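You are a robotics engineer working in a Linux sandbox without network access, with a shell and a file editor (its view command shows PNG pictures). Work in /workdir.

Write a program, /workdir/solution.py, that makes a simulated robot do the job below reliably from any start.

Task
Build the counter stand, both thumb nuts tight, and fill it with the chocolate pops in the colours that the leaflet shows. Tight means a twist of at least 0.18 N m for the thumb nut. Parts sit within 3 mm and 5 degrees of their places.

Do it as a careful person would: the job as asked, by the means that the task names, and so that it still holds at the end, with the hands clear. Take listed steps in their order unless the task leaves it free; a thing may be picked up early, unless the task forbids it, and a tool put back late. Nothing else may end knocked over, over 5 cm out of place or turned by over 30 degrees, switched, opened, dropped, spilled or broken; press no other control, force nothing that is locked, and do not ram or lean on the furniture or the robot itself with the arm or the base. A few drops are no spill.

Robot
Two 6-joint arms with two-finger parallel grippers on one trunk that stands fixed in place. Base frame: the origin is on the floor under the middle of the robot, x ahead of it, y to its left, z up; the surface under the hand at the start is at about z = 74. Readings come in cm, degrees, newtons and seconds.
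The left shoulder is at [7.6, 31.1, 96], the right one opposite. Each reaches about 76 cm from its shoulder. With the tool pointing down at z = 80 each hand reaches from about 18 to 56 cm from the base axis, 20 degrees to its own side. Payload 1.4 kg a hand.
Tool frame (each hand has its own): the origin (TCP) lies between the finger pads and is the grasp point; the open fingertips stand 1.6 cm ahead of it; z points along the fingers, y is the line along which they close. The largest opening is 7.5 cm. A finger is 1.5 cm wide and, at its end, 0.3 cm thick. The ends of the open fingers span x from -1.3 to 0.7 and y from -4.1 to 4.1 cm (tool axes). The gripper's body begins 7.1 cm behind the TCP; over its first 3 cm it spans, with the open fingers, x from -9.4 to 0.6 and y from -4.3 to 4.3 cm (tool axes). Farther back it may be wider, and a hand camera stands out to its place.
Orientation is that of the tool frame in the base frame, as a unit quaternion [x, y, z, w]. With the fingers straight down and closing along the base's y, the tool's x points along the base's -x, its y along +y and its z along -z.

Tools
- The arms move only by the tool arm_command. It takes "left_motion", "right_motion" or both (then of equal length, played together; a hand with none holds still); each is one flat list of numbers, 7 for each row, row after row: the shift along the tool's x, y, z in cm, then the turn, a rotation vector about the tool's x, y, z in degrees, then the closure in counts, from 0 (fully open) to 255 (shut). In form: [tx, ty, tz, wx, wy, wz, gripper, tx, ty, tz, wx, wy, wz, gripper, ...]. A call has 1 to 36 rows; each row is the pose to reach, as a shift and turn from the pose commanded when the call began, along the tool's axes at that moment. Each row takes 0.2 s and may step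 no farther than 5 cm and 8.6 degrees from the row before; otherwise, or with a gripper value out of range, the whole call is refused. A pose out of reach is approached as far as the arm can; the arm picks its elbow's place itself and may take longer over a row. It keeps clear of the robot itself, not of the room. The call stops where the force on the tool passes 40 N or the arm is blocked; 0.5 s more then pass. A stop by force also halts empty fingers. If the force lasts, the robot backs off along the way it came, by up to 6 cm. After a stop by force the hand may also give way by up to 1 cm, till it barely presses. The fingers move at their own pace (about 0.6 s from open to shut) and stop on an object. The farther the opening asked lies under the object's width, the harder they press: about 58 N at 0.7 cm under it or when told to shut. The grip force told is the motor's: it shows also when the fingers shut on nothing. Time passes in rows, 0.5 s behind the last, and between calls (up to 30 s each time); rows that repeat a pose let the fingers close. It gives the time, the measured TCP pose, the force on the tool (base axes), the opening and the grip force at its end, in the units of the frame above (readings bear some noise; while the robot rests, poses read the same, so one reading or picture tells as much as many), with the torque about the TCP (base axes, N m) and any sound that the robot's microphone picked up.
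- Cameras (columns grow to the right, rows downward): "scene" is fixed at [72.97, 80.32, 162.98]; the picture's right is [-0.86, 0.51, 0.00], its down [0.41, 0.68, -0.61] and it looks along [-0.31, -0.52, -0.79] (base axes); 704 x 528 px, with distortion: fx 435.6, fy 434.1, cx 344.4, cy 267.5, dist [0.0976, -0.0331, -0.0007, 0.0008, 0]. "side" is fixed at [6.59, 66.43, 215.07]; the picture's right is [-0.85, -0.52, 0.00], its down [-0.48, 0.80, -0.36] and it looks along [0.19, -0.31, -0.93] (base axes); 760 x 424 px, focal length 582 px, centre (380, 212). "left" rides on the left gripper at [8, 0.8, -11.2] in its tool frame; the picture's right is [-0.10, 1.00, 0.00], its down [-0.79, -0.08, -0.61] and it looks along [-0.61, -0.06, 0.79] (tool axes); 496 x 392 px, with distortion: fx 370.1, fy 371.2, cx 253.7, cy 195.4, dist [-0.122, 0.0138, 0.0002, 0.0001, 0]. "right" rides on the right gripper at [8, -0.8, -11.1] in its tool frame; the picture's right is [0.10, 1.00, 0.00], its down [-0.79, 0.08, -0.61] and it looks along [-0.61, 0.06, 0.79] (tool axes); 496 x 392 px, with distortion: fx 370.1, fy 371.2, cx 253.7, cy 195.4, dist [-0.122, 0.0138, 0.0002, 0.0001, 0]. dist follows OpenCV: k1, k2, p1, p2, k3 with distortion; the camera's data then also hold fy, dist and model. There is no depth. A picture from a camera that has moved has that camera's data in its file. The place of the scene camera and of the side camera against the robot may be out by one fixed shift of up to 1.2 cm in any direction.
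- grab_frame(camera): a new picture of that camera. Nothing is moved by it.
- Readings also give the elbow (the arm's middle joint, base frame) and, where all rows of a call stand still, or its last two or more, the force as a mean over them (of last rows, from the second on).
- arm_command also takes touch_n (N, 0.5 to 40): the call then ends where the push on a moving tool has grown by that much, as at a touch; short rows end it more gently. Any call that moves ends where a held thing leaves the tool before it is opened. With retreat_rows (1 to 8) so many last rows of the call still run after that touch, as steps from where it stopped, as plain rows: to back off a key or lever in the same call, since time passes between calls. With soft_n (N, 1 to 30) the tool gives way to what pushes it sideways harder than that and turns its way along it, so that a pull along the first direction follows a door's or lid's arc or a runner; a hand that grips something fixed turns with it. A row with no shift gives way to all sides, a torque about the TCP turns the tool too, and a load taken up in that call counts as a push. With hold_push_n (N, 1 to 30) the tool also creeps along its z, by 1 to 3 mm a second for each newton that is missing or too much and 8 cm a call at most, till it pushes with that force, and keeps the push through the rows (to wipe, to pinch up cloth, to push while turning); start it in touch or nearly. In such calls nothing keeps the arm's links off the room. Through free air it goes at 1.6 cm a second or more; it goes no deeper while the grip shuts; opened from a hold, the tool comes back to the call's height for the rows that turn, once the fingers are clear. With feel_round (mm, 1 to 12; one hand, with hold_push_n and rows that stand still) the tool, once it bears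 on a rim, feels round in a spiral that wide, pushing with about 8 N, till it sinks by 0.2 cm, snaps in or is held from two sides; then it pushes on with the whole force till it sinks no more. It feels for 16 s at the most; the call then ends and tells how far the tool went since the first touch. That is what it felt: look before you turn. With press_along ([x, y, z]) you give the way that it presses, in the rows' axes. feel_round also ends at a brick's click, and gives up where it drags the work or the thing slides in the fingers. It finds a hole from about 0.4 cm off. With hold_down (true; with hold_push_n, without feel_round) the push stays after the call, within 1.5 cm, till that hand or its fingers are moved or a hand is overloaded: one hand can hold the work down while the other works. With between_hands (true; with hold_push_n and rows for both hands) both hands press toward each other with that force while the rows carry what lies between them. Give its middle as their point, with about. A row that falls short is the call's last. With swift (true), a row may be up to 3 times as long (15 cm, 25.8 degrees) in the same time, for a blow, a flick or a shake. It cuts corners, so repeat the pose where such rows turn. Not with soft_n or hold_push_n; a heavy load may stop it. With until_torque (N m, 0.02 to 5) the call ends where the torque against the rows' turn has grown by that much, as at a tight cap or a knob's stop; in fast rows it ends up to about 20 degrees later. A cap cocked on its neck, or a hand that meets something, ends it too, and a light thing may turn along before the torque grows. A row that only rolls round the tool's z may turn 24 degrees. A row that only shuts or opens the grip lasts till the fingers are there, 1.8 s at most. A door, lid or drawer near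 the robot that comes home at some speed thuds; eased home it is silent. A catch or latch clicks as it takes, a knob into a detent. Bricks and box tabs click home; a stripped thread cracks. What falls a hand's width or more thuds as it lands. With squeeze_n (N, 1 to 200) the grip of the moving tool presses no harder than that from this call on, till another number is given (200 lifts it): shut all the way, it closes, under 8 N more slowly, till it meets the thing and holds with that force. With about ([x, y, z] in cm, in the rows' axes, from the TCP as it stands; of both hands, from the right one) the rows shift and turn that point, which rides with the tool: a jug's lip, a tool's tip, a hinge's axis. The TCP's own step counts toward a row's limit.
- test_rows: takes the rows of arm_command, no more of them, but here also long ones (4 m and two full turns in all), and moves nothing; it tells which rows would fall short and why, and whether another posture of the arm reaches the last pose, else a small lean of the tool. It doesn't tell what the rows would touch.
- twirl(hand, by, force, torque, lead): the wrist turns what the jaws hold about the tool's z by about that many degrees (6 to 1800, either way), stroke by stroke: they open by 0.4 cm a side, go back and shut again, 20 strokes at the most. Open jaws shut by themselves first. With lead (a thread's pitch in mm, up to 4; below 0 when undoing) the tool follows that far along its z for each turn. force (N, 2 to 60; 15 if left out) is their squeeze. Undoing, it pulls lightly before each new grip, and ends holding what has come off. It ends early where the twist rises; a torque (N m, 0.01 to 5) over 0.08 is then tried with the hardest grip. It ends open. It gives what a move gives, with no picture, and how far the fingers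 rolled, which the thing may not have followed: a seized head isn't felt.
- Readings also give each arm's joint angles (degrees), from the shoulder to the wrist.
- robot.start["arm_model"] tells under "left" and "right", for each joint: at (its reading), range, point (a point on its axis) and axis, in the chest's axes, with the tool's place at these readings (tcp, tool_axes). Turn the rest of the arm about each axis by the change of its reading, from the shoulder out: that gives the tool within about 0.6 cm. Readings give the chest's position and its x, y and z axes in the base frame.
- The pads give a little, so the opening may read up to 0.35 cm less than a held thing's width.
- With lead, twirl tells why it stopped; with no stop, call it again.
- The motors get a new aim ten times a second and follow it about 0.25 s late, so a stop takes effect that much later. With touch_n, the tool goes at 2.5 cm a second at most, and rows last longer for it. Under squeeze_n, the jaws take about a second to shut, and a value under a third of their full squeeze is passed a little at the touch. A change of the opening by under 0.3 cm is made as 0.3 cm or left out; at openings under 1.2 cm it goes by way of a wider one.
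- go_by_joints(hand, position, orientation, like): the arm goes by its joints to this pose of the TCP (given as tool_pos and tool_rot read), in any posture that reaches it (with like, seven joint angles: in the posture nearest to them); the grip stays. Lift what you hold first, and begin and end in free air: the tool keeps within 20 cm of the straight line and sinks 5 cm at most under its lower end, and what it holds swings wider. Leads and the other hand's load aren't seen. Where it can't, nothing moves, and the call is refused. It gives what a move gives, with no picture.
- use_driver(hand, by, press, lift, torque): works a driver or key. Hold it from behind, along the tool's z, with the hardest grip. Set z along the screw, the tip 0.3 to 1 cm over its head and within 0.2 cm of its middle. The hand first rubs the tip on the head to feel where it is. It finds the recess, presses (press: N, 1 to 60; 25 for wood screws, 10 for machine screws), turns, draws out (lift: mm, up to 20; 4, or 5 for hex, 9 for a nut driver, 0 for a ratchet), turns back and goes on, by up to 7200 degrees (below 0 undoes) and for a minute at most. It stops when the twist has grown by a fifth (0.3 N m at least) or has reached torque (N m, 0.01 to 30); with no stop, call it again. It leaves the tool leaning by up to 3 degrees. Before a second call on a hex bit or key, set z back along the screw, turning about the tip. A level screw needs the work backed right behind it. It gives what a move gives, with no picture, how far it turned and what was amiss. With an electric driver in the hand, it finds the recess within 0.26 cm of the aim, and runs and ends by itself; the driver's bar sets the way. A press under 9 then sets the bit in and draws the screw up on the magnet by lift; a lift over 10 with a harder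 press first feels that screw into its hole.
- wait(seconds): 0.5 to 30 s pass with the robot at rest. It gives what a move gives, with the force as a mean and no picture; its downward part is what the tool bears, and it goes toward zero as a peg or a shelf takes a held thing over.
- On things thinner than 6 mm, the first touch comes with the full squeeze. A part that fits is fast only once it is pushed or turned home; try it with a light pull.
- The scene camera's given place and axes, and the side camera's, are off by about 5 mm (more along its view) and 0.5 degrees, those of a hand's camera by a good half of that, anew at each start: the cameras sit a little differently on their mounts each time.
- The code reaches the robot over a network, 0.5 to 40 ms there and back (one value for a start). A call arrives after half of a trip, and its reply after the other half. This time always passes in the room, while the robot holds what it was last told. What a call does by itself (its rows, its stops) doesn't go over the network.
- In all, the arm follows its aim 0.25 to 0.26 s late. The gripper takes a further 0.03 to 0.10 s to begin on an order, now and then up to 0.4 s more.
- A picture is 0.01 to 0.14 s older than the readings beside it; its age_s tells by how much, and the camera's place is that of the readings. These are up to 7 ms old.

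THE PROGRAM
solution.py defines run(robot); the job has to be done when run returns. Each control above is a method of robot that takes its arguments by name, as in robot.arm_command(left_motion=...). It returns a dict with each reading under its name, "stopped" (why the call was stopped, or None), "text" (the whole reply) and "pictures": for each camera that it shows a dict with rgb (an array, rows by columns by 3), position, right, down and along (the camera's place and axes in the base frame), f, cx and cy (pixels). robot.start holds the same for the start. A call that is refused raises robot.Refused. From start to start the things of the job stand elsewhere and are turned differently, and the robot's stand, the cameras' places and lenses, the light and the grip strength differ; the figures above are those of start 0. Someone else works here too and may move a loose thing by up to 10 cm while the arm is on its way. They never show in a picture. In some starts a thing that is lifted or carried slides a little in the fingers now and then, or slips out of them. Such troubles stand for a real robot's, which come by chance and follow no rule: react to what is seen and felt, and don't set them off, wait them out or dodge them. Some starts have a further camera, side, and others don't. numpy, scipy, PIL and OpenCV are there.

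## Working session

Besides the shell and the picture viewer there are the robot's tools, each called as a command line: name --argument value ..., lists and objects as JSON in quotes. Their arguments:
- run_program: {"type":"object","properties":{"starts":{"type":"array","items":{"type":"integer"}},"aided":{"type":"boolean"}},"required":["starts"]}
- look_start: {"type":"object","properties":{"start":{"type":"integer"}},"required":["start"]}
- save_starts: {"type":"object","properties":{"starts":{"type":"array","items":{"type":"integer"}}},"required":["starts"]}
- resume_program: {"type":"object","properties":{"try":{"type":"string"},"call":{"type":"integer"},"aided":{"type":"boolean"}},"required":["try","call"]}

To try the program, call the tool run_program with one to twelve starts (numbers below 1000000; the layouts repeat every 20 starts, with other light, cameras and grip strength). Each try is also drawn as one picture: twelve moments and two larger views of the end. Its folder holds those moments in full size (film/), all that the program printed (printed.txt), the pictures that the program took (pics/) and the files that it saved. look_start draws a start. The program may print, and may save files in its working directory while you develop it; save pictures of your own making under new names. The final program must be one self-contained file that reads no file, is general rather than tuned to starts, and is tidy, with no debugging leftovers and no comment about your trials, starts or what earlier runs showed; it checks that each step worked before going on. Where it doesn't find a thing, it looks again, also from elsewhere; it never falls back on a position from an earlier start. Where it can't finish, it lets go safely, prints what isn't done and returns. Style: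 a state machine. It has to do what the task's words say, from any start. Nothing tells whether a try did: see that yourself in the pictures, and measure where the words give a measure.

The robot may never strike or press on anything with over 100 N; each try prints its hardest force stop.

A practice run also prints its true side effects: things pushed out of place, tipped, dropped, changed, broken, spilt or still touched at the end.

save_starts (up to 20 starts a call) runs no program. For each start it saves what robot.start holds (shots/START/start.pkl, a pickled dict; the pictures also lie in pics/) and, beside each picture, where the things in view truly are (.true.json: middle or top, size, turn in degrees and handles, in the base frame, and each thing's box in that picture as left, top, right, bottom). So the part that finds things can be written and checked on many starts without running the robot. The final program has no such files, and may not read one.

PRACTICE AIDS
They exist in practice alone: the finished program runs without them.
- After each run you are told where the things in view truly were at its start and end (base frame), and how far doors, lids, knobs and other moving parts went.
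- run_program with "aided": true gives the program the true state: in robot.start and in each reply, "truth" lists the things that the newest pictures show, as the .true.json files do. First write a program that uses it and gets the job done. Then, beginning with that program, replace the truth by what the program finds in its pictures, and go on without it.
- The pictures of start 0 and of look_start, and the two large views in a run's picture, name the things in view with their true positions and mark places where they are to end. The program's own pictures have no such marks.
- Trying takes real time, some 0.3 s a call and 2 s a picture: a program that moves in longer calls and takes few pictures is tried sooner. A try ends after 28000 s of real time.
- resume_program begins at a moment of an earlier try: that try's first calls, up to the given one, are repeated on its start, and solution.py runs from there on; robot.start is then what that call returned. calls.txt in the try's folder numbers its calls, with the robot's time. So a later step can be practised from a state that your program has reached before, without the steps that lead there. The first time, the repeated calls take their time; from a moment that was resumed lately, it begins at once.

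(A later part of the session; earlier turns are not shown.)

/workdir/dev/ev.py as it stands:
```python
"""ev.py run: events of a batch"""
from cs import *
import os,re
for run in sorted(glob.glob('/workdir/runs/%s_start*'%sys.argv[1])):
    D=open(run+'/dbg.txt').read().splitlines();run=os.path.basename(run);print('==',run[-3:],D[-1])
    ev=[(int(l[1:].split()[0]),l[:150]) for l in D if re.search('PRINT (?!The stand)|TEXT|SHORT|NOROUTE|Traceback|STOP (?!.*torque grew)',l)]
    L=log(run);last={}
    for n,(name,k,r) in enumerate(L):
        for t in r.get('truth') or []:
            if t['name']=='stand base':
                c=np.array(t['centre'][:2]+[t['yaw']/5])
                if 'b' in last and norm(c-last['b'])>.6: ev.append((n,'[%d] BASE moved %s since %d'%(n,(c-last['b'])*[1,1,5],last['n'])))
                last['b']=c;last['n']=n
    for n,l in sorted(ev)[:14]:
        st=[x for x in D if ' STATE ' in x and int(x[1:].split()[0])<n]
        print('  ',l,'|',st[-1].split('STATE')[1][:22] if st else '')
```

```bash
cd /workdir; ls; wc -l src/*; cat dev/build.sh; cd dev; python ev.py 024 | tail -80
```

```text
__pycache__
dev
pics
runs
shots
solution.py
src
start0
v
   293 src/p1.py
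   400 src/p2.py
   318 src/p3.py
   372 src/p4.py
   217 src/p5.py
   255 src/p6.py
   410 src/p7.py
   231 src/p8.py
  2496 total
#!/bin/bash
cd /workdir; cat src/p[0-9].py > solution.py
for f in "$@"; do cat dev/$f.py >> solution.py; done
python -m py_compile solution.py && wc -l solution.py
== 160 [982 1582s] END cpu 101.94 MB 379
== 161 [1062 1688s] END cpu 98.61 MB 300
== 162 [1337 2150s] END cpu 193.29 MB 428
   [1026 1663s] PRINT set_down: the ruby cannot be set down from this grip |  pick ('ruby', -4.2, 0
   [1051 1710s] NOROUTE left [ -5.32  16.65 -19.82  81.64 -17.16 -52.64] [-25.41  61.8  -26.07  18.24 -33.63  15.09] [4.  0.2] |  pick ('ruby', -4.2, 0
   [1052 1714s] NOROUTE left [ 55.08 -25.35  15.57  64.75  -0.79  -0.13] [-25.41  61.8  -26.07  18.24 -33.63  15.09] [4.  0.2] |  pick ('ruby', -4.2, 0
   [1052 1714s] NOROUTE left [ 55.08 -25.35  15.57  64.75  -0.79  -0.13] [-25.41  61.8  -26.07  18.24 -33.63  15.09] [4.  0.2] |  pick ('ruby', -4.2, 0
   [1052 1714s] PRINT pick: no free way for the left arm |  pick ('ruby', -4.2, 0
   [1123 1834s] PRINT pick: the fingers were held up on their way to the ruby |  pick ('ruby', -4.2, 0
== 163 [1015 1685s] END cpu 108.02 MB 303
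   [292 445s] PRINT put: the pillar did not go in |  put ('pillar', 4.2, -
   [989 1646s] PRINT set_down: the milk cannot be set down from this grip |  pick ('milk', -4.2, -
   [994 1660s] PRINT set_down: the milk cannot be set down from this grip |  recover ('milk', -4.2
   [997 1664s] PRINT set_down: the milk cannot be set down from this grip |  recover ('milk', -4.2
   [1000 1668s] PRINT set_down: the milk cannot be set down from this grip |  recover ('milk', -4.2
   [1003 1671s] PRINT set_down: the milk cannot be set down from this grip |  recover ('milk', -4.2
   [1006 1674s] PRINT set_down: the milk cannot be set down from this grip |  recover ('milk', -4.2
   [1009 1678s] PRINT set_down: the milk cannot be set down from this grip |  recover ('milk', -4.2
   [1012 1681s] PRINT set_down: the milk cannot be set down from this grip |  recover ('milk', -4.2
   [1015 1685s] PRINT set_down: the milk cannot be set down from this grip |  recover ('milk', -4.2
== 166 [1310 2232s] END cpu 243.04 MB 425
   [680 1136s] PRINT pick: stopped in row 6 (left hand): the held thing left the tool |  pick ('milk', 4.2, 2.
   [680 1136s] STOP stopped in row 6 (left hand): the held thing left the tool; the commanded pose is now the measured one |  pick ('milk', 4.2, 2.
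   [752 1282s] PRINT pick: the milk lies otherwise than planned for |  pick ('milk', 4.2, 2.
   [897 1505s] PRINT choose: no milk can be taken |  put ('milk', -4.2, 10
   [967 1632s] PRINT choose: no milk can be taken |  survey ('milk', -4.2,
   [1146 1964s] PRINT put: stopped in row 7 (left hand): the held thing left the tool |  put ('white', -4.2, 5
   [1146 1964s] STOP stopped in row 7 (left hand): the held thing left the tool; the commanded pose is now the measured one |  put ('white', -4.2, 5
== 169 [1202 1882s] END cpu 118.35 MB 313
== 171 [1103 1856s] END cpu 151.35 MB 448
   [790 1316s] PRINT pick: the milk lies otherwise than planned for |  pick ('milk', -4.2, -
== 172 [1275 2071s] END cpu 162.93 MB 418
   [636 1076s] PRINT pick: the fingers were held up on their way to the white |  pick ('white', 4.2, -
   [636 1076s] SHORT ["h, approached as far as the arm can: row 5 (row 5: the arm would meet the robot's body; short by 0.4 cm and 0.0 degrees)"] |  pick ('white', 4.2, -
   [637 1077s] SHORT ["h, approached as far as the arm can: row 2 (row 2: the arm would meet the robot's body; short by 0.4 cm and 0.0 degrees)"] |  recover ('white', 4.2
   [641 1087s] NOROUTE left [-59.01  18.7   69.38 -55.47  -5.77   5.32] [-56.9  -19.03  39.57  58.53  54.55  99.81] [-9.18  4.  ] |  recover ('white', 4.2
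   [746 1261s] PRINT pick: the fingers were held up on their way to the milk |  pick ('milk', 4.2, 2.
== 176 [1158 1946s] END cpu 183.16 MB 353
   [15 23s] SHORT ['ch, approached as far as the arm can: row 25 (row 25: the arm would meet the other arm; short by 0.6 cm and 3.0 degrees)'] | 
   [222 351s] PRINT pick: the nut is not where it was |  pick ('nut', 4.2, 12.
   [1023 1712s] NOROUTE left [ 41.    21.42  57.3   28.18 -77.4   89.3 ] [ 55. -25.  15.  65.   0.   0.] [0.77 4.  ] |  pick ('ruby', -4.2, 0
   [1023 1712s] NOROUTE left [ 41.    21.42  57.3   28.18 -77.4   89.3 ] [ 55. -25.  15.  65.   0.   0.] [0.77 4.  ] |  pick ('ruby', -4.2, 0
   [1023 1712s] NOROUTE left [ 41.    21.42  57.3   28.18 -77.4   89.3 ] [-68.75  41.12  17.75 -13.63  42.75 -25.88] [0.77 1.04] |  pick ('ruby', -4.2, 0
   [1023 1712s] PRINT pick: no free way for the left arm |  pick ('ruby', -4.2, 0
== 177 [1356 2180s] END cpu 152.45 MB 411
   [42 63s] NOROUTE right [  69.01   32.07   -8.5    46.6   -42.31 -106.13] [  68.87  -11.15   51.16    0.5   -35.18 -110.71] [2.33 4.  ] | 
== 178 [1046 1654s] END cpu 92.71 MB 362
   [652 1082s] NOROUTE left [ 34.57  22.87  22.39  77.5  -68.97 -80.3 ] [-77.65 -21.45  32.84  78.37  41.14 -96.81] [4.   3.03] |  put ('ruby', 4.2, -8.
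   [652 1082s] NOROUTE left [ 34.57  22.87  22.39  77.5  -68.97 -80.3 ] [-77.65 -21.45  32.84  78.37  41.14 -96.81] [4.   3.03] |  put ('ruby', 4.2, -8.
== 179 [1023 1630s] END cpu 109.94 MB 351
   [623 1042s] PRINT pick: the white lies otherwise than planned for |  pick ('white', 4.2, -
   [921 1473s] PRINT pick: the white lies otherwise than planned for |  pick ('white', -4.2, 
```

```bash
cd /workdir; cat src/p8.py
```

```text
# ---------------------------------------------------------------------------------- the machine

# A place on the stand: the kind that belongs there, its middle, and how deep it goes on or in.
Slot = namedtuple('Slot', 'kind x y z entry')
RODS = (ROD_Y, -ROD_Y)
FRAME = ([Slot('pillar', ROW_X, y, BASE_TOP + PILLAR_HEIGHT / 2, ROD_TOP - BASE_TOP) for y in RODS]
         + [Slot('shelf', ROW_X, 0, SHELF_TOP - SHELF_THICK / 2, ROD_TOP - SHELF_TOP + SHELF_THICK)]
         + [Slot('nut', ROW_X, y, SHELF_TOP + NUT_HEIGHT / 2, ROD_TOP - SHELF_TOP) for y in RODS])
SOCKETS = [(ROW_X, y, SHELF_TOP + STICK) for y in SHELF_ROW] + [(-ROW_X, y, BASE_TOP + STICK) for y in BASE_ROW]

# So many setbacks are borne for one slot.
PATIENCE = 8


class Job:
    """The state machine. Each state is a method that gives the next one; a setback leads to recover."""

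    def __init__(self, robot):
        self.rig = Rig(robot)
        self.scene, self.planner = Scene(self.rig), Planner(self.rig)
        self.hands = Hands(self.rig, self.scene, self.planner)
        self.slots, self.done, self.endangered, self.setbacks, self.drags = [], set(), [], Counter(), Counter()
        self.slot, self.thing, self.plan, self.resting = None, None, None, None
        self.troubles = (Setback, robot.Refused, ValueError, IndexError, cv2.error)

    def run(self, state):
        while state:
            try:
                state = state()
            except self.troubles as trouble:
                print('%s: %s' % (state.__name__, trouble))
                self.setbacks[self.slot] += 1
                if self.setbacks[self.slot] >= PATIENCE + 4:
                    state = self.finish
                else:
                    state = self.choose if isinstance(trouble, PoorPlan) else self.recover

    def place(self, slot):
        spins = np.array([0, 180.0]) if slot.kind == 'shelf' else ANY_SPIN
        short = LEAD_IN * (slot.kind == 'nut')
        return Place(self.scene.stand @ pose(p=slot[1:4] + short * EZ), slot.entry - short, spins)

    def finished_stand(self):
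        return [solid for slot in self.slots for solid in solids_of(slot.kind, self.place(slot).pose)]

    def seen_at(self, slot, seat, pictures):
        """The thing that the pictures show at a slot, in the stand's frame, and whether it sits there well."""
        stand = self.scene.stand
        slack = 1.5 if slot.kind in FLAVOURS else 1
        seen, merit = refit(pictures, slot.kind, stand @ seat, slack ** 2 * spread([2] * 3, [0.3, 0.3, 0.2]), 12 * slack)
        thing = Thing(slot.kind, inv(stand) @ seen, merit)
        miss = (apply(thing.pose, PROBES[slot.kind]) - apply(seat, PROBES[slot.kind])) * [0.7, 0.7, 1]
        return thing, merit > 0.15 and norm(miss).max() < 0.45 * slack and angle_between(thing.pose[:3, 2], EZ) < 12

    def confirm(self, slot, seat, pictures):
        """Makes sure that a thing sits at its slot, with closer looks where the pictures leave doubt."""
        scene = self.scene
        scene.mounted[slot] = Thing(slot.kind, seat)
        for _ in range(4):
            if pictures and self.seen_at(slot, seat, pictures[-2:])[1]:
                return
            points = place_spheres(scene.stand @ seat, spheres_of(slot.kind))[:, :3]
            pictures = pictures + [scene.close_look(points, 20, scene.solids(slot), earlier=pictures)]
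        del scene.mounted[slot]
        self.done.discard(slot)
        raise Setback('the %s does not sit in its place' % slot.kind)

    # ---- ways to get at one of some things; each gives the state that sets about it, or None

    def plan_direct(self, things, slot):
        plans = [(self.planner.direct(thing, self.place(slot), self.scene.solids(thing)), thing) for thing in things]
        self.plan, self.thing = max(plans, key=lambda pair: pair[0].merit if pair[0] else -np.inf)
        self.resting = None
        return self.plan and self.pick

    def plan_relay(self, things, slot, bold=False):
        planner, scene = self.planner, self.scene
        for self.thing in things:
            solids = scene.solids(self.thing)
            holds = {hand: planner.takes(hand, self.thing, solids, bold) for hand in HANDS}
            self.plan = planner.relay(holds, slot.kind, self.place(slot), scene.spots, solids, self.finished_stand())
            if self.plan:
                self.resting = Place(self.plan.target, 0.5, ANY_SPIN)
                return self.pick
        return None

    def plan_drag(self, things, most):
        for self.thing in things:
            self.plan = self.drags[self.thing.kind] < most and self.planner.drag(self.thing, self.scene.solids(self.thing))
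            if self.plan:
                return self.drag
        return None

    # ---- the states

    def start(self):
        for hand in HANDS:
            self.scene.measure_fingers(hand)
        self.scene.find_stand()
        for hand in HANDS:
            self.scene.calibrate(hand)
        return self.survey

    def survey(self):
        scene = self.scene
        try:
            scene.sweep(scene.cells())
            scene.take_stock()
        finally:
            scene.pictures = []
        if not self.slots:
            pops = [Slot(flavour, *at, SOCKET) for flavour, at in zip(scene.read_leaflet(), SOCKETS)]
            far = {slot: min(norm(self.place(slot).pose[:3, 3] - shoulder(hand)) for hand in HANDS) for slot in pops}
            self.slots = FRAME + sorted(pops, key=lambda slot: (-slot.z, -far[slot]))
        fixed = solids_of('base', scene.stand) + [s for thing in scene.fixtures for s in thing.solids] + self.finished_stand()
        self.endangered = [thing for thing in scene.loose if thing.kind in FLAVOURS + ('nut',)
                           and not self.planner.can_take(thing, fixed)]
        return self.choose

    def choose(self):
        scene = self.scene
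        waiting = [slot for slot in self.slots if slot not in self.done and (slot in FRAME or self.setbacks[slot] < PATIENCE)]
        if not waiting or self.setbacks[waiting[0]] >= PATIENCE:
            return self.check
        self.slot = slot = waiting[0]
        if slot in scene.mounted:
            return self.screw
        for thing in self.endangered:
            homes = [home for home in waiting if home.kind == thing.kind]
            state = thing in scene.loose and homes and (self.plan_relay([thing], homes[-1]) or self.plan_drag([thing], 2))
            if state:
                return state
        things = [thing for thing in scene.loose if thing.kind == slot.kind]
        if not things:
            raise Setback('no %s was found' % slot.kind)
        state = (self.plan_direct(things, slot) or self.plan_relay(things, slot) or self.plan_drag(things, 2)
                 or self.plan_relay(things, slot, bold=True) or self.plan_drag(things, 5))
        if not state:
            raise Setback('no %s can be taken' % slot.kind)
        return state

    def drag(self):
        self.drags[self.thing.kind] += 1
        self.hands.drag(self.thing, self.plan)
        return self.survey

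    def pick(self):
        self.hands.pick(self.thing, self.plan)
        return self.set_down if self.resting else self.put

    def set_down(self):
        self.hands.set_down(self.resting)
        return self.choose

    def put(self):
        hands, slot, hand = self.hands, self.slot, self.hands.hold.hand
        if hands.plan_put(self.place(slot)) is None:
            return self.put_aside
        seat = hands.insert(self.place(slot))
        hands.let_go()
        self.scene.mounted[slot] = Thing(slot.kind, seat)
        self.confirm(slot, seat, hands.look_at_work(hand))
        if slot.kind != 'nut':
            self.done.add(slot)
        return self.choose

    def put_aside(self):
        """Chooses where to set the held thing down, so as to take it anew."""
        scene, hold = self.scene, self.hands.hold
        holds = {hold.hand: (hold.grip[None], np.array([hold.width]), np.zeros(1))}
        plan = self.planner.relay(holds, hold.kind, self.place(self.slot), scene.spots, scene.solids(), self.finished_stand())
        self.resting = Place(plan.target, 0.5, ANY_SPIN) if plan else Place(hold.origin, 0.5, np.zeros(1))
        return self.set_down

    def screw(self):
        self.hands.screw(self.slot)
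        self.done.add(self.slot)
        return self.choose

    def recover(self):
        """Draws back, finds the stand again, and goes on with what is held or looks over the table anew."""
        scene, hands = self.scene, self.hands
        hands.free()
        if not self.slots and len(scene.calibration.sights) < 12:
            return self.start
        idle = [hand for hand in HANDS if not len(self.rig.load[hand])]
        for hand in idle:
            hands.set_fingers(hand, SHUT)
        if hands.hold:
            self.rig.park(hands.hold.hand, scene.solids())
        scene.calibration.new_place(4)
        scene.find_stand(idle)
        if hands.hold:
            return self.put_aside if self.resting or self.setbacks[self.slot] % 2 == 0 else self.put
        if self.slot in scene.mounted and self.slot not in self.done:
            self.confirm(self.slot, scene.mounted[self.slot].pose, [])
            if self.slot.kind != 'nut':
                self.done.add(self.slot)
            return self.choose
        return self.survey

    def check(self):
        """Looks over the finished stand."""
        scene, pictures = self.scene, []
        shown = [slot for slot in self.slots if slot in self.done and slot.kind != 'pillar']
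        for hand in HANDS:
            self.hands.set_fingers(hand, SHUT)
        for _ in range(2 * bool(shown)):
            points = apply(scene.stand, [slot[1:4] for slot in shown])
            pictures.append(scene.close_look(points + 2 * EZ, 28, [], earlier=pictures))
        for self.slot in shown:
            self.confirm(self.slot, scene.mounted[self.slot].pose, pictures)
        return self.finish

    def finish(self):
        """Lets go, takes the arms away and tells what is not done."""
        hands = self.hands
        for step in (hands.free, hands.give_up, *[partial(self.rig.park, hand, self.scene.unexplored()) for hand in HANDS]):
            try:
                step()
            except self.troubles as trouble:
                print('finish: %s' % trouble)
        left = ['%s at y = %+.0f cm' % (slot.kind, slot.y) for slot in self.slots if slot not in self.done]
        print('Not done: ' + (', '.join(left) or 'the whole job') if left or not self.slots else 'The stand is built and filled.')


def run(robot):
    job = Job(robot)
    job.run(job.start)
```

```bash
cd /workdir; cat src/p7.py
```

```text
# ------------------------------------------------------------------------------------- handling

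SQUEEZE = {'pillar': 25, 'nut': 40, 'shelf': 40, 'stick': 30, 'slack': 3, **dict.fromkeys(FLAVOURS, 5)}
LEAD = np.array([1, 1, 1, 0.4, 0.4, 0])

# A nut drops onto its rod to LEAD_IN above its seat and turns about THREAD degrees from there.
# Twists are in N m; TIGHT leaves a margin over the 0.18 asked for, yet does not swing the stand.
LEAD_IN, THREAD, SNUG, TIGHT = 0.7, 2000, 0.11, 0.3
FINGERTIPS = vec(0, [-1.5, 1.5], 1.2)

# The points of a thing, in its own frame, that have to find a rod or a socket.
PROBES = {'pillar': vec(0, 0, [-PILLAR_HEIGHT / 2]), 'nut': vec(0, 0, [-NUT_HEIGHT / 2]),
          'shelf': vec(0, [ROD_Y, -ROD_Y], -SHELF_THICK / 2), **dict.fromkeys(FLAVOURS, vec(0, 0, [-STICK]))}


def trusted(picture):
    """The picture with its camera's pose taken as true, so that it tells where things are against the hand itself."""
    picture.doubt = Calibration.SCATTER
    return picture


class Hold:
    """A thing in a hand: its pose in the tool's frame, its width there, the opening, and where it came from."""

    def __init__(self, hand, kind, grip, width, gap, origin):
        self.hand, self.kind, self.grip, self.width, self.gap, self.origin = hand, kind, grip, width, gap, origin

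    @property
    def by_ball(self):
        return self.kind in FLAVOURS and self.width > BALL

    def square(self):
        """Makes the grip such as the flat pads force it to be, and gives the doubt that is left about it."""
        if self.kind != 'shelf':
            axis = self.grip[:3, 2] * ([1, 1, 1] if self.by_ball else [1, 0, 1])
            self.grip = along(self.grip[:3, 3] * [1, 0, 1], axis, self.grip[:3, 0])
        turn = [4, 6, 4] if self.by_ball else [1.5, 3, 1.5] if self.kind == 'shelf' else [0.6, 3, 0.6]
        return spread(turn, [0.3, 0.1, 0.3])


class Hands:
    """Taking things and putting them."""

    def __init__(self, rig, scene, planner):
        self.rig, self.scene, self.planner = rig, scene, planner
        self.hold = None

    def find_again(self, hand, thing):
        """Corrects the pose of a loose thing that lies before the hand, from elsewhere if it is not plain to see."""
        scene, picture = self.scene, self.rig.picture(hand)
        doubt = spread([3, 3, 5], [0.45] * 3) if thing.kind in FLAVOURS else spread([0.7, 0.7, 2], [0.5, 0.5, 0.2])
        spheres, solids = place_spheres(thing.pose, spheres_of(thing.kind)), scene.solids(thing)
        points = spheres[:, :3]
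        for last in (False, True):
            plain = np.average(in_sight(picture.eye[None], points, solids, 0.4)[0] | ~picture.sees(points), 0, spheres[:, 3] ** 2)
            seen, merit = refit([trusted(picture)], thing.kind, thing.pose, doubt, 22)
            if merit > 0.3 and (last or plain > 0.7):
                thing.pose = seen
                return
            if not last:
                picture = scene.close_look(points, 18, solids, [hand], earlier=[picture])
        raise Setback('the %s is not where it was' % thing.kind)

    def lookout(self, hand, ready, thing):
        """The pose, at or above the one ready for a grip, from which the hand's camera sees most of the thing."""
        rig, rises = self.rig, np.arange(0, 7.0)
        poses, solids = shifted(ready, vec(0, 0, rises)), self.scene.solids(thing)
        q, margin = rig.calibration.joints(hand, poses)
        cameras, spheres = rig.calibration.camera(hand, q), place_spheres(thing.pose, spheres_of(thing.kind))
        shown = self.scene.share_in_view(hand, cameras, spheres[:, :3]) & in_sight(cameras[:, :3, 3], spheres[:, :3], solids, 0.5)
        free = np.logical_and.accumulate((margin > 1) & (rig.room(hand, q, solids) > 0.2))
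        return poses[np.argmax(free * (1 + np.average(shown, 1, spheres[:, 3]) - 0.03 * rises))]

    def approach(self, hand, thing, tool, back):
        """Goes to a tool pose by way of one behind it, both corrected by a look at the thing. Gives the pose."""
        rig, expected = self.rig, thing.pose
        lookout = rig.posture(hand, self.lookout(hand, tool @ back, thing))
        rig.travel(hand, lookout, self.scene.solids(), 0.8)
        self.find_again(hand, thing)
        if effort(rig.q(hand), lookout) > 0.2:
            rig.travel(hand, lookout, self.scene.solids(), 0.8)
        twist = twist_to(expected, thing.pose)
        tool = shifted(turned(tool, twist[:3] * EZ, expected[:3, 3]), twist[3:])
        q, margin = rig.calibration.joints(hand, np.array([tool @ back, tool]))
        if margin.min() < -1.5 or norm(twist[3:]) > 1 and rig.room(hand, q, self.scene.solids(thing)).min() < 0:
            raise PoorPlan('the %s lies otherwise than planned for' % thing.kind)
        rig.resync(hand)
        rig.trace(hand, np.concatenate([straight(rig.tool(hand), tool @ back), straight(tool @ back, tool)[1:]]), 0.3)
        if norm((rig.tool(hand) - tool)[:3, 3]) > 1.3:
            raise Setback('the fingers were held up on their way to the %s' % thing.kind)
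        rig.settle(hand, tool, FINGERTIPS, 0.12, 3)
        return tool

    def drag(self, thing, stroke):
        """Lays the shut fingertips behind a thing and draws them along."""
        rig, hand = self.rig, stroke.hand
        self.set_fingers(hand, SHUT)
        tool = self.approach(hand, thing, shifted(stroke.first, EZ), pose(p=2 * stroke.first[2, :3]))
        for _ in range(4):
            rig.slide(hand, shifted(rig.aimed(hand), (tool - rig.tool(hand))[:3, 3] - 1.1 * EZ), 0.2)
        rig.slide(hand, shifted(rig.aimed(hand), stroke.shift + 0.7 * unit(stroke.shift)), 0.12)
        rig.slide(hand, shifted(rig.tool(hand), 4 * EZ), 0.3)

    def pick(self, thing, plan):
        rig, scene, hand, tool = self.rig, self.scene, plan.hand, thing.pose @ inv(plan.grip)
        self.planner.tried.append(tool)
        self.set_fingers(hand, plan.width + SPARE_GAP)
        self.approach(hand, thing, tool, pose(p=-BACK_OFF * EZ))
        gap = rig.set_gap(hand, 0, SQUEEZE[thing.kind if plan.width > 1 else 'stick'])
        if abs(gap - plan.width + 0.1) > 0.3:
            raise Setback('the fingers did not close on the %s' % thing.kind)
        grip = inv(rig.tool(hand)) @ thing.pose
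        grip[1, 3] = plan.grip[1, 3]
        self.hold = Hold(hand, thing.kind, grip, plan.width, gap, thing.pose)
        scene.loose.remove(thing)
        rig.load[hand] = place_spheres(grip, spheres_of(thing.kind))
        self.withdraw(hand, 3)
        self.measure_in_hand()
        self.planner.tried.pop()

    def withdraw(self, hand, least=0, gap=None):
        """Draws a hand out from among the things until it has room, also for the given gap; straight up if it holds one."""
        rig, tool = self.rig, self.rig.tool(hand)
        ways = EZ[None] if len(rig.load[hand]) else unit([-tool[:3, 2], EZ - tool[:3, 2], EZ])
        lengths = np.arange(0, 11, 0.5)
        poses = shifted(tool, ways[:, None] * lengths[:, None])
        q, margin = rig.calibration.joints(hand, poses)
        rooms = np.minimum([rig.room(hand, q, self.scene.solids(), g) for g in (None, gap)], 1) + 0.05 * np.minimum(margin, 0)
        way = rooms[0, :, :10].mean(1).argmax()
        end = np.argmax(np.where(lengths < least, -np.inf, rooms[:, way].min(0) - 0.03 * lengths))
        if end:
            rig.slide(hand, poses[way, end], 0.25)

    def set_fingers(self, hand, gap):
        """Opens or shuts an empty hand, gently and clear of all things."""
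        rig = self.rig
        if rig.grip[hand] != closure(gap):
            self.withdraw(hand, 0, gap)
            if rig.set_gap(hand, gap, SQUEEZE['slack']) > gap and rig.grip_force(hand) > 1.2:
                rig.set_gap(hand, rig.gap(hand) + RELEASE_GAP)
                raise Setback('something is between the fingers')

    def holding(self):
        """Whether the thing is still in the hand; forgets it if not."""
        hold = self.hold
        if hold and abs(self.rig.gap(hold.hand) - hold.gap) > min(0.45, hold.gap / 2):
            self.hold, self.rig.load[hold.hand] = None, NO_LOAD
        return self.hold is not None

    def check_hold(self):
        kind = self.hold.kind
        if not self.holding():
            raise Setback('the %s left the hand' % kind)

    def held_pose(self):
        return self.rig.tool(self.hold.hand) @ self.hold.grip

    def measure_in_hand(self):
        self.measure([trusted(self.rig.picture(self.hold.hand))])

    def measure(self, pictures):
        """Sees how the thing sits in the hand, farther afield if it seems to have slid. Tells whether it was seen."""
        self.check_hold()
        rig, hold = self.rig, self.hold
        tool, best = rig.tool(hold.hand), (None, 0)
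        axes = np.kron(np.eye(2), tool[:3, :3])
        doubt = axes @ hold.square() @ axes.T
        for scale in (1, 2.2):
            if best[1] < 0.45:
                seen, merit = refit(pictures, hold.kind, tool @ hold.grip, scale ** 2 * doubt, 14 * scale)
                best = (seen, merit) if merit > 1.2 * best[1] else best
        if best[1] > 0.2:
            hold.grip = inv(tool) @ best[0]
            rig.load[hold.hand] = place_spheres(hold.grip, spheres_of(hold.kind))
        return best[1] > 0.2

    def measure_at_work(self):
        """Measures the held thing against the stand; from a third side unless two pictures tell all."""
        scene, hold = self.scene, self.hold
        pictures = watched, own = self.look_at_work(hold.hand)
        seen, T = self.measure(pictures), self.held_pose()
        eyes = [p.eye for p in pictures if hold.kind in FLAVOURS and shows_stick(p, hold.kind, T)]
        if not seen or hold.kind in FLAVOURS and crosswise(eyes, eyes, T[:3, 3]).max(initial=0) < 0.5:
            self.station_watcher(eyes + [watched.eye])
            if not self.measure(scene.update([scene.look(watched.hand, [Thing(hold.kind, T)]), watched, own])):
                raise Setback('the %s is not seen in the hand' % hold.kind)

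    def plan_put(self, place):
        hold = self.hold
        return self.planner.puts(hold.hand, hold.grip[None], np.array([hold.width]), np.zeros(1), place, self.scene.solids(), 0)

    def station_watcher(self, others):
        """Brings the free hand's camera to where it sees the stand and the held thing, across the other views of it."""
        rig, scene, hold = self.rig, self.scene, self.hold
        hand, T = OTHER[hold.hand], self.held_pose()
        probes = apply(T, PROBES[hold.kind])
        focus = np.vstack([probes, probes - EZ * 1.2, probes + EZ * 1.2, T[:3, 3] + 1.6 * EZ])
        rim = apply(scene.stand, grid([-7.5, 7.5], np.linspace(-15.5, 15.5, 6), [BASE_TOP]))
        postures, cameras = rig.viewpoints(hand, (2 * focus.mean(0) + rim.mean(0)) / 3, 22, 55, 15)
        eyes, arm = cameras[:, :3, 3], rig.spheres(hold.hand, load=NO_LOAD)
        shown = [scene.share_in_view(hand, cameras, points) & ~hidden(eyes[:, None], points, arm) for points in (focus, rim)]
        lines = eyes - probes.mean(0)
        merits = (80 * (shown[0] & in_sight(eyes, focus, scene.solids(), 0)).mean(1) + 30 * shown[1].mean(1)
                  + 35 * crosswise(eyes, others, T[:3, 3]).min(1) - 15 * np.abs(unit(lines)[:, 2] - 0.5) - 0.7 * norm(lines)
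                  - 1.5 * effort(rig.q(hand), postures))
        scene.go_to_best(hand, postures, merits, scene.unexplored() + rig.arm_solids(hold.hand, 3))

    def look_at_work(self, hand):
        """Pictures from the watching hand and the working hand."""
        held = [Thing(self.hold.kind, self.held_pose())] if self.hold else []
        pictures = self.scene.update([self.scene.look(h, held) for h in (OTHER[hand], hand)])
        if all(p.on_stand is None for p in pictures):
            raise Setback('the stand is not where it was')
        return pictures

    def above(self, seat, height):
        """The tool pose that holds the thing so high above a seat given in the stand's frame."""
        return shifted(self.scene.stand @ seat, height * EZ) @ inv(self.hold.grip)

    def bring(self, place):
        """Carries the thing over its place. Gives the place in the stand's frame, with the spin chosen."""
        rig, scene, hand = self.rig, self.scene, self.hold.hand
        plan = self.plan_put(place)
        if plan is None:
            raise Setback('the %s cannot be put from this grip' % self.hold.kind)
        seat = inv(scene.stand) @ plan.target
        self.set_fingers(OTHER[hand], SHUT)
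        rig.travel(hand, rig.posture(hand, self.above(seat, place.entry + HOVER + 0.4)), scene.solids(), 0.6)
        self.station_watcher(rig.calibration.camera(hand, rig.q(hand))[:3, 3])
        return seat

    def line_up(self, seat, height):
        """Holds the thing true above its seat, as two cameras see it."""
        rig, hold = self.rig, self.hold
        for _ in range(4):
            self.measure_at_work()
            tool, probes = self.above(seat, height), apply(hold.grip, PROBES[hold.kind])
            twist = twist_to(rig.tool(hold.hand), tool)
            if norm(twist[:3]) < 2.5 and norm(twist[3:] * [1, 1, 0.5]) < 0.6:
                return
            rig.settle(hold.hand, tool, probes, 0.2, 2)

    def miss(self, goal):
        """The twist that is wanting to a goal, its shift taken halfway between the hand and the held thing's end."""
        now, probes = self.rig.tool(self.hold.hand), apply(self.hold.grip, PROBES[self.hold.kind])
        error = twist_to(now, goal)
        error[3:] = 0.5 * error[3:] + 0.5 * (apply(goal, probes) - apply(now, probes)).mean(0)
        return error

    def lower(self, goal, mouth, run_up=0.6):
        """Sinks the tool on the upright line to a goal, slowest about the height of the mouth.

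        Ends there or where the tool is held up, and gives the height that is left.
        """
        rig, hand, trail = self.rig, self.hold.hand, []
        lead = np.clip(twist_to(rig.tool(hand), rig.aimed(hand)), -LEAD, LEAD)
        while True:
            self.check_hold()
            height, level = (T[2, 3] - goal[2, 3] for T in (rig.tool(hand), rig.aimed(hand)))
            trail.append((level, height))
            earlier = [then for aim, then in trail if level + 0.7 < aim <= trail[0][0] - run_up]
            if height < -0.15 or height - level > 1.5 or earlier and earlier[-1] - height < 0.2:
                return height
            lead = np.clip(lead + 0.6 * self.miss(goal) * (len(trail) > 1), -LEAD, LEAD)
            step = np.clip(0.5 * min(abs(level - mouth), max(level, 0)), 0.25, 1.0)
            rig.slide(hand, shifted(twisted(goal, lead), (level - step) * EZ), 0.3)

    def rub(self, goal):
        """Draws the held thing to and fro, star-wise, over the rod that holds it up. Tells whether it sank."""
        rig, hand = self.rig, self.hold.hand
        centre, top, misses = rig.aimed(hand), rig.tool(hand)[2, 3], [np.zeros(3)]
        for turn, reach in enumerate(np.linspace(0.4, 0.9, 10)):
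            rig.slide(hand, shifted(centre, reach * heading(165 * turn)), 0.07)
            self.check_hold()
            if rig.tool(hand)[2, 3] < top - 0.25:
                return True
            misses.append(self.miss(goal)[3:] * [1, 1, 0])
            centre = shifted(centre, 0.2 * (misses[-1] + misses[-2]))
        return False

    def in_socket(self, seat):
        """Whether the cameras see the stick of the held pop down in the socket of its seat."""
        self.measure_at_work()
        point = (SOCKET - STICK) * EZ
        miss = apply(self.held_pose(), point) - apply(self.scene.stand @ seat, point)
        return norm(miss[:2]) < 0.45 and miss[2] < 0.7

    def let_go(self):
        rig, hold = self.rig, self.hold
        now, aim = rig.tool(hold.hand), rig.aimed(hold.hand)
        rig.slide(hold.hand, shifted(now, max(aim[2, 3] - now[2, 3], -0.15) * EZ))
        rig.set_gap(hold.hand, hold.width + RELEASE_GAP)
        self.hold, rig.load[hold.hand] = None, NO_LOAD
        rig.slide(hold.hand, rig.tool(hold.hand) @ pose(p=-3.4 * EZ), 0.3)

    def insert(self, place):
        """Brings the held thing onto its rod or into its socket. Gives its seat in the stand's frame."""
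        rig, hold = self.rig, self.hold
        seat, mouth = self.bring(place), place.entry
        near = {'nut': 0.22, 'pillar': mouth - 1.5}.get(hold.kind, 0.35)
        for attempt in range(5):
            self.line_up(seat, mouth + HOVER)
            goal = shifted(self.above(seat, 0), 0.15 * heading(120 * attempt) * (attempt > 1))
            rig.resync(hold.hand)
            left = self.lower(goal, mouth)
            while left > near and hold.kind not in FLAVOURS and self.rub(goal):
                left = self.lower(goal, mouth, 0)
            if hold.kind == 'pillar' and 0.35 < left < near:
                rig.set_gap(hold.hand, 0, SQUEEZE['slack'])
                self.lower(goal, mouth, 0)
            self.scene.calibration.new_place(0.15)
            if self.in_socket(seat) if hold.kind in FLAVOURS else left < near:
                return seat
            rig.slide(hold.hand, shifted(goal, (mouth + HOVER + 0.4) * EZ), 0.2)
        raise Setback('the %s did not go in' % hold.kind)

    def set_down(self, place):
        """Sets the held thing down on the table."""
        rig, scene, hold = self.rig, self.scene, self.hold
        plan = self.plan_put(place)
        if plan is None:
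            raise Setback('the %s cannot be set down from this grip' % hold.kind)
        rig.travel(hold.hand, rig.posture(hold.hand, shifted(plan.target @ inv(hold.grip), 2.5 * EZ)), scene.solids(), 0.6)
        self.measure_in_hand()
        rig.resync(hold.hand)
        self.lower(plan.target @ inv(hold.grip), 0)
        thing = Thing(hold.kind, plan.target)
        scene.loose.append(thing)
        self.let_go()
        self.find_again(hold.hand, thing)

    def nut_height(self, hand, slot):
        """How high the hand's camera sees a nut above its seat."""
        scene, nut = self.scene, self.scene.mounted[slot]
        scene.calibration.new_place(0.2)
        picture = scene.look(hand)
        seen, merit = refit([picture], 'nut', scene.stand @ nut.pose, spread([1] * 3, [0.06, 0.06, 0.25]), 14)
        if merit < 0.2:
            raise Setback('the nut is not seen on its rod')
        nut.pose = pose(p=[slot.x, slot.y, seen[2, 3] - TABLE])
        return nut.point[2] - slot.z

    def wind(self, hand, first, centre, span, press, idling):
        """One stroke on a nut, in small steps once it is snug. Tells whether the nut came tight.

        Idling lists the twists read while the nut ran free, which are the arm's own friction.
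        """
        rig, angle, twists, wary, tight = self.rig, 0, [0], 0, False
        rig.settle(hand, first, FINGERTIPS, 0.15, 2)
        if abs(rig.set_gap(hand, 0, SQUEEZE['nut']) - NUT_WIDTH) > 0.3:
            raise Setback('the fingers did not close on the nut')
        while angle < span - 1 and not tight:
            arc = np.linspace(angle, min(angle + (2.5 if wary else 75), span), 15)[1:]
            poses = shifted(turned(first, vec(0, 0, -arc), centre), -press * EZ)
            whole = rig.trace(hand, poses, 0.8, until_torque=1.0 if wary else 0.15)
            reached = (bearing(first[:3, 1]) - bearing(rig.tool(hand)[:3, 1]) + 30) % 360 - 30
            angle = arc[-1] if whole else max(reached, angle + 0.5)
            if whole and not wary:
                idling.append(rig.twist(hand))
            twists.append(rig.twist(hand) - np.median(idling))
            wary = 5 if twists[-1] > SNUG or not whole else max(wary - 1, 0)
            tight = min(twists[-2:]) > TIGHT or min(twists[-6:]) > 0.7 * TIGHT
            if rig.gap(hand) < NUT_WIDTH - 0.35:
                raise Setback('the fingers slid off the nut')
        rig.slide(hand, shifted(rig.tool(hand), 0.3 * EZ))
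        rig.set_gap(hand, NUT_WIDTH + STROKE_GAP)
        return tight

    def screw(self, slot):
        """Runs a nut down its rod, stroke by stroke, until it is tight."""
        rig, scene, seat = self.rig, self.scene, np.array(slot[1:4])
        hand, first, span = self.planner.stroke(apply(scene.stand, seat), scene.solids(but=slot))
        first, height, idling = inv(scene.stand) @ first, LEAD_IN, [0.04]
        rig.park(OTHER[hand], scene.solids())
        self.set_fingers(hand, NUT_WIDTH + STROKE_GAP)
        rig.travel(hand, rig.posture(hand, scene.stand @ first @ pose(p=-BACK_OFF * EZ)), scene.solids(), 0.8)
        self.nut_height(hand, slot)
        rig.resync(hand)
        rig.slide(hand, scene.stand @ shifted(first, (height + 0.3) * EZ), 0.3)
        for _ in range(int(1.7 * THREAD / span) + 1):
            height = np.clip((height - LEAD_IN * span / THREAD + self.nut_height(hand, slot)) / 2, 0, LEAD_IN)
            start = shifted(first, height * EZ)
            if self.wind(hand, scene.stand @ start, apply(scene.stand, seat), span, 0.4 * height, idling):
                break
            back = shifted(turned(start, vec(0, 0, np.linspace(-span, 0, 45)[1:]), seat), 0.3 * EZ)
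            if not rig.trace(hand, scene.stand @ back, 1.0, until_torque=0.25):
                raise Setback('the open fingers caught on something')
        else:
            raise Setback('the nut does not come tight')
        rig.slide(hand, rig.tool(hand) @ pose(p=-3.4 * EZ), 0.3)
        scene.calibration.new_place(0.5)
        if self.nut_height(hand, slot) > 0.35:
            raise Setback('the nut is stuck above the shelf')

    def free(self):
        """After a setback: opens fingers that have caught something by chance, and draws both hands back."""
        rig = self.rig
        for hand in HANDS:
            if rig.grip[hand] == closure(0) and not (self.holding() and self.hold.hand == hand):
                rig.set_gap(hand, rig.gap(hand) + RELEASE_GAP)
            self.withdraw(hand, 4 * (rig.tool(hand)[2, 3] < TABLE + SHELF_TOP + STICK + 3))

    def give_up(self):
        """Lowers a thing that is still held onto whatever is under it, and lets it go."""
        if self.holding():
            tool = self.rig.tool(self.hold.hand)
            self.lower(shifted(tool, (TABLE - tool[2, 3]) * EZ), 0)
            self.let_go()
```

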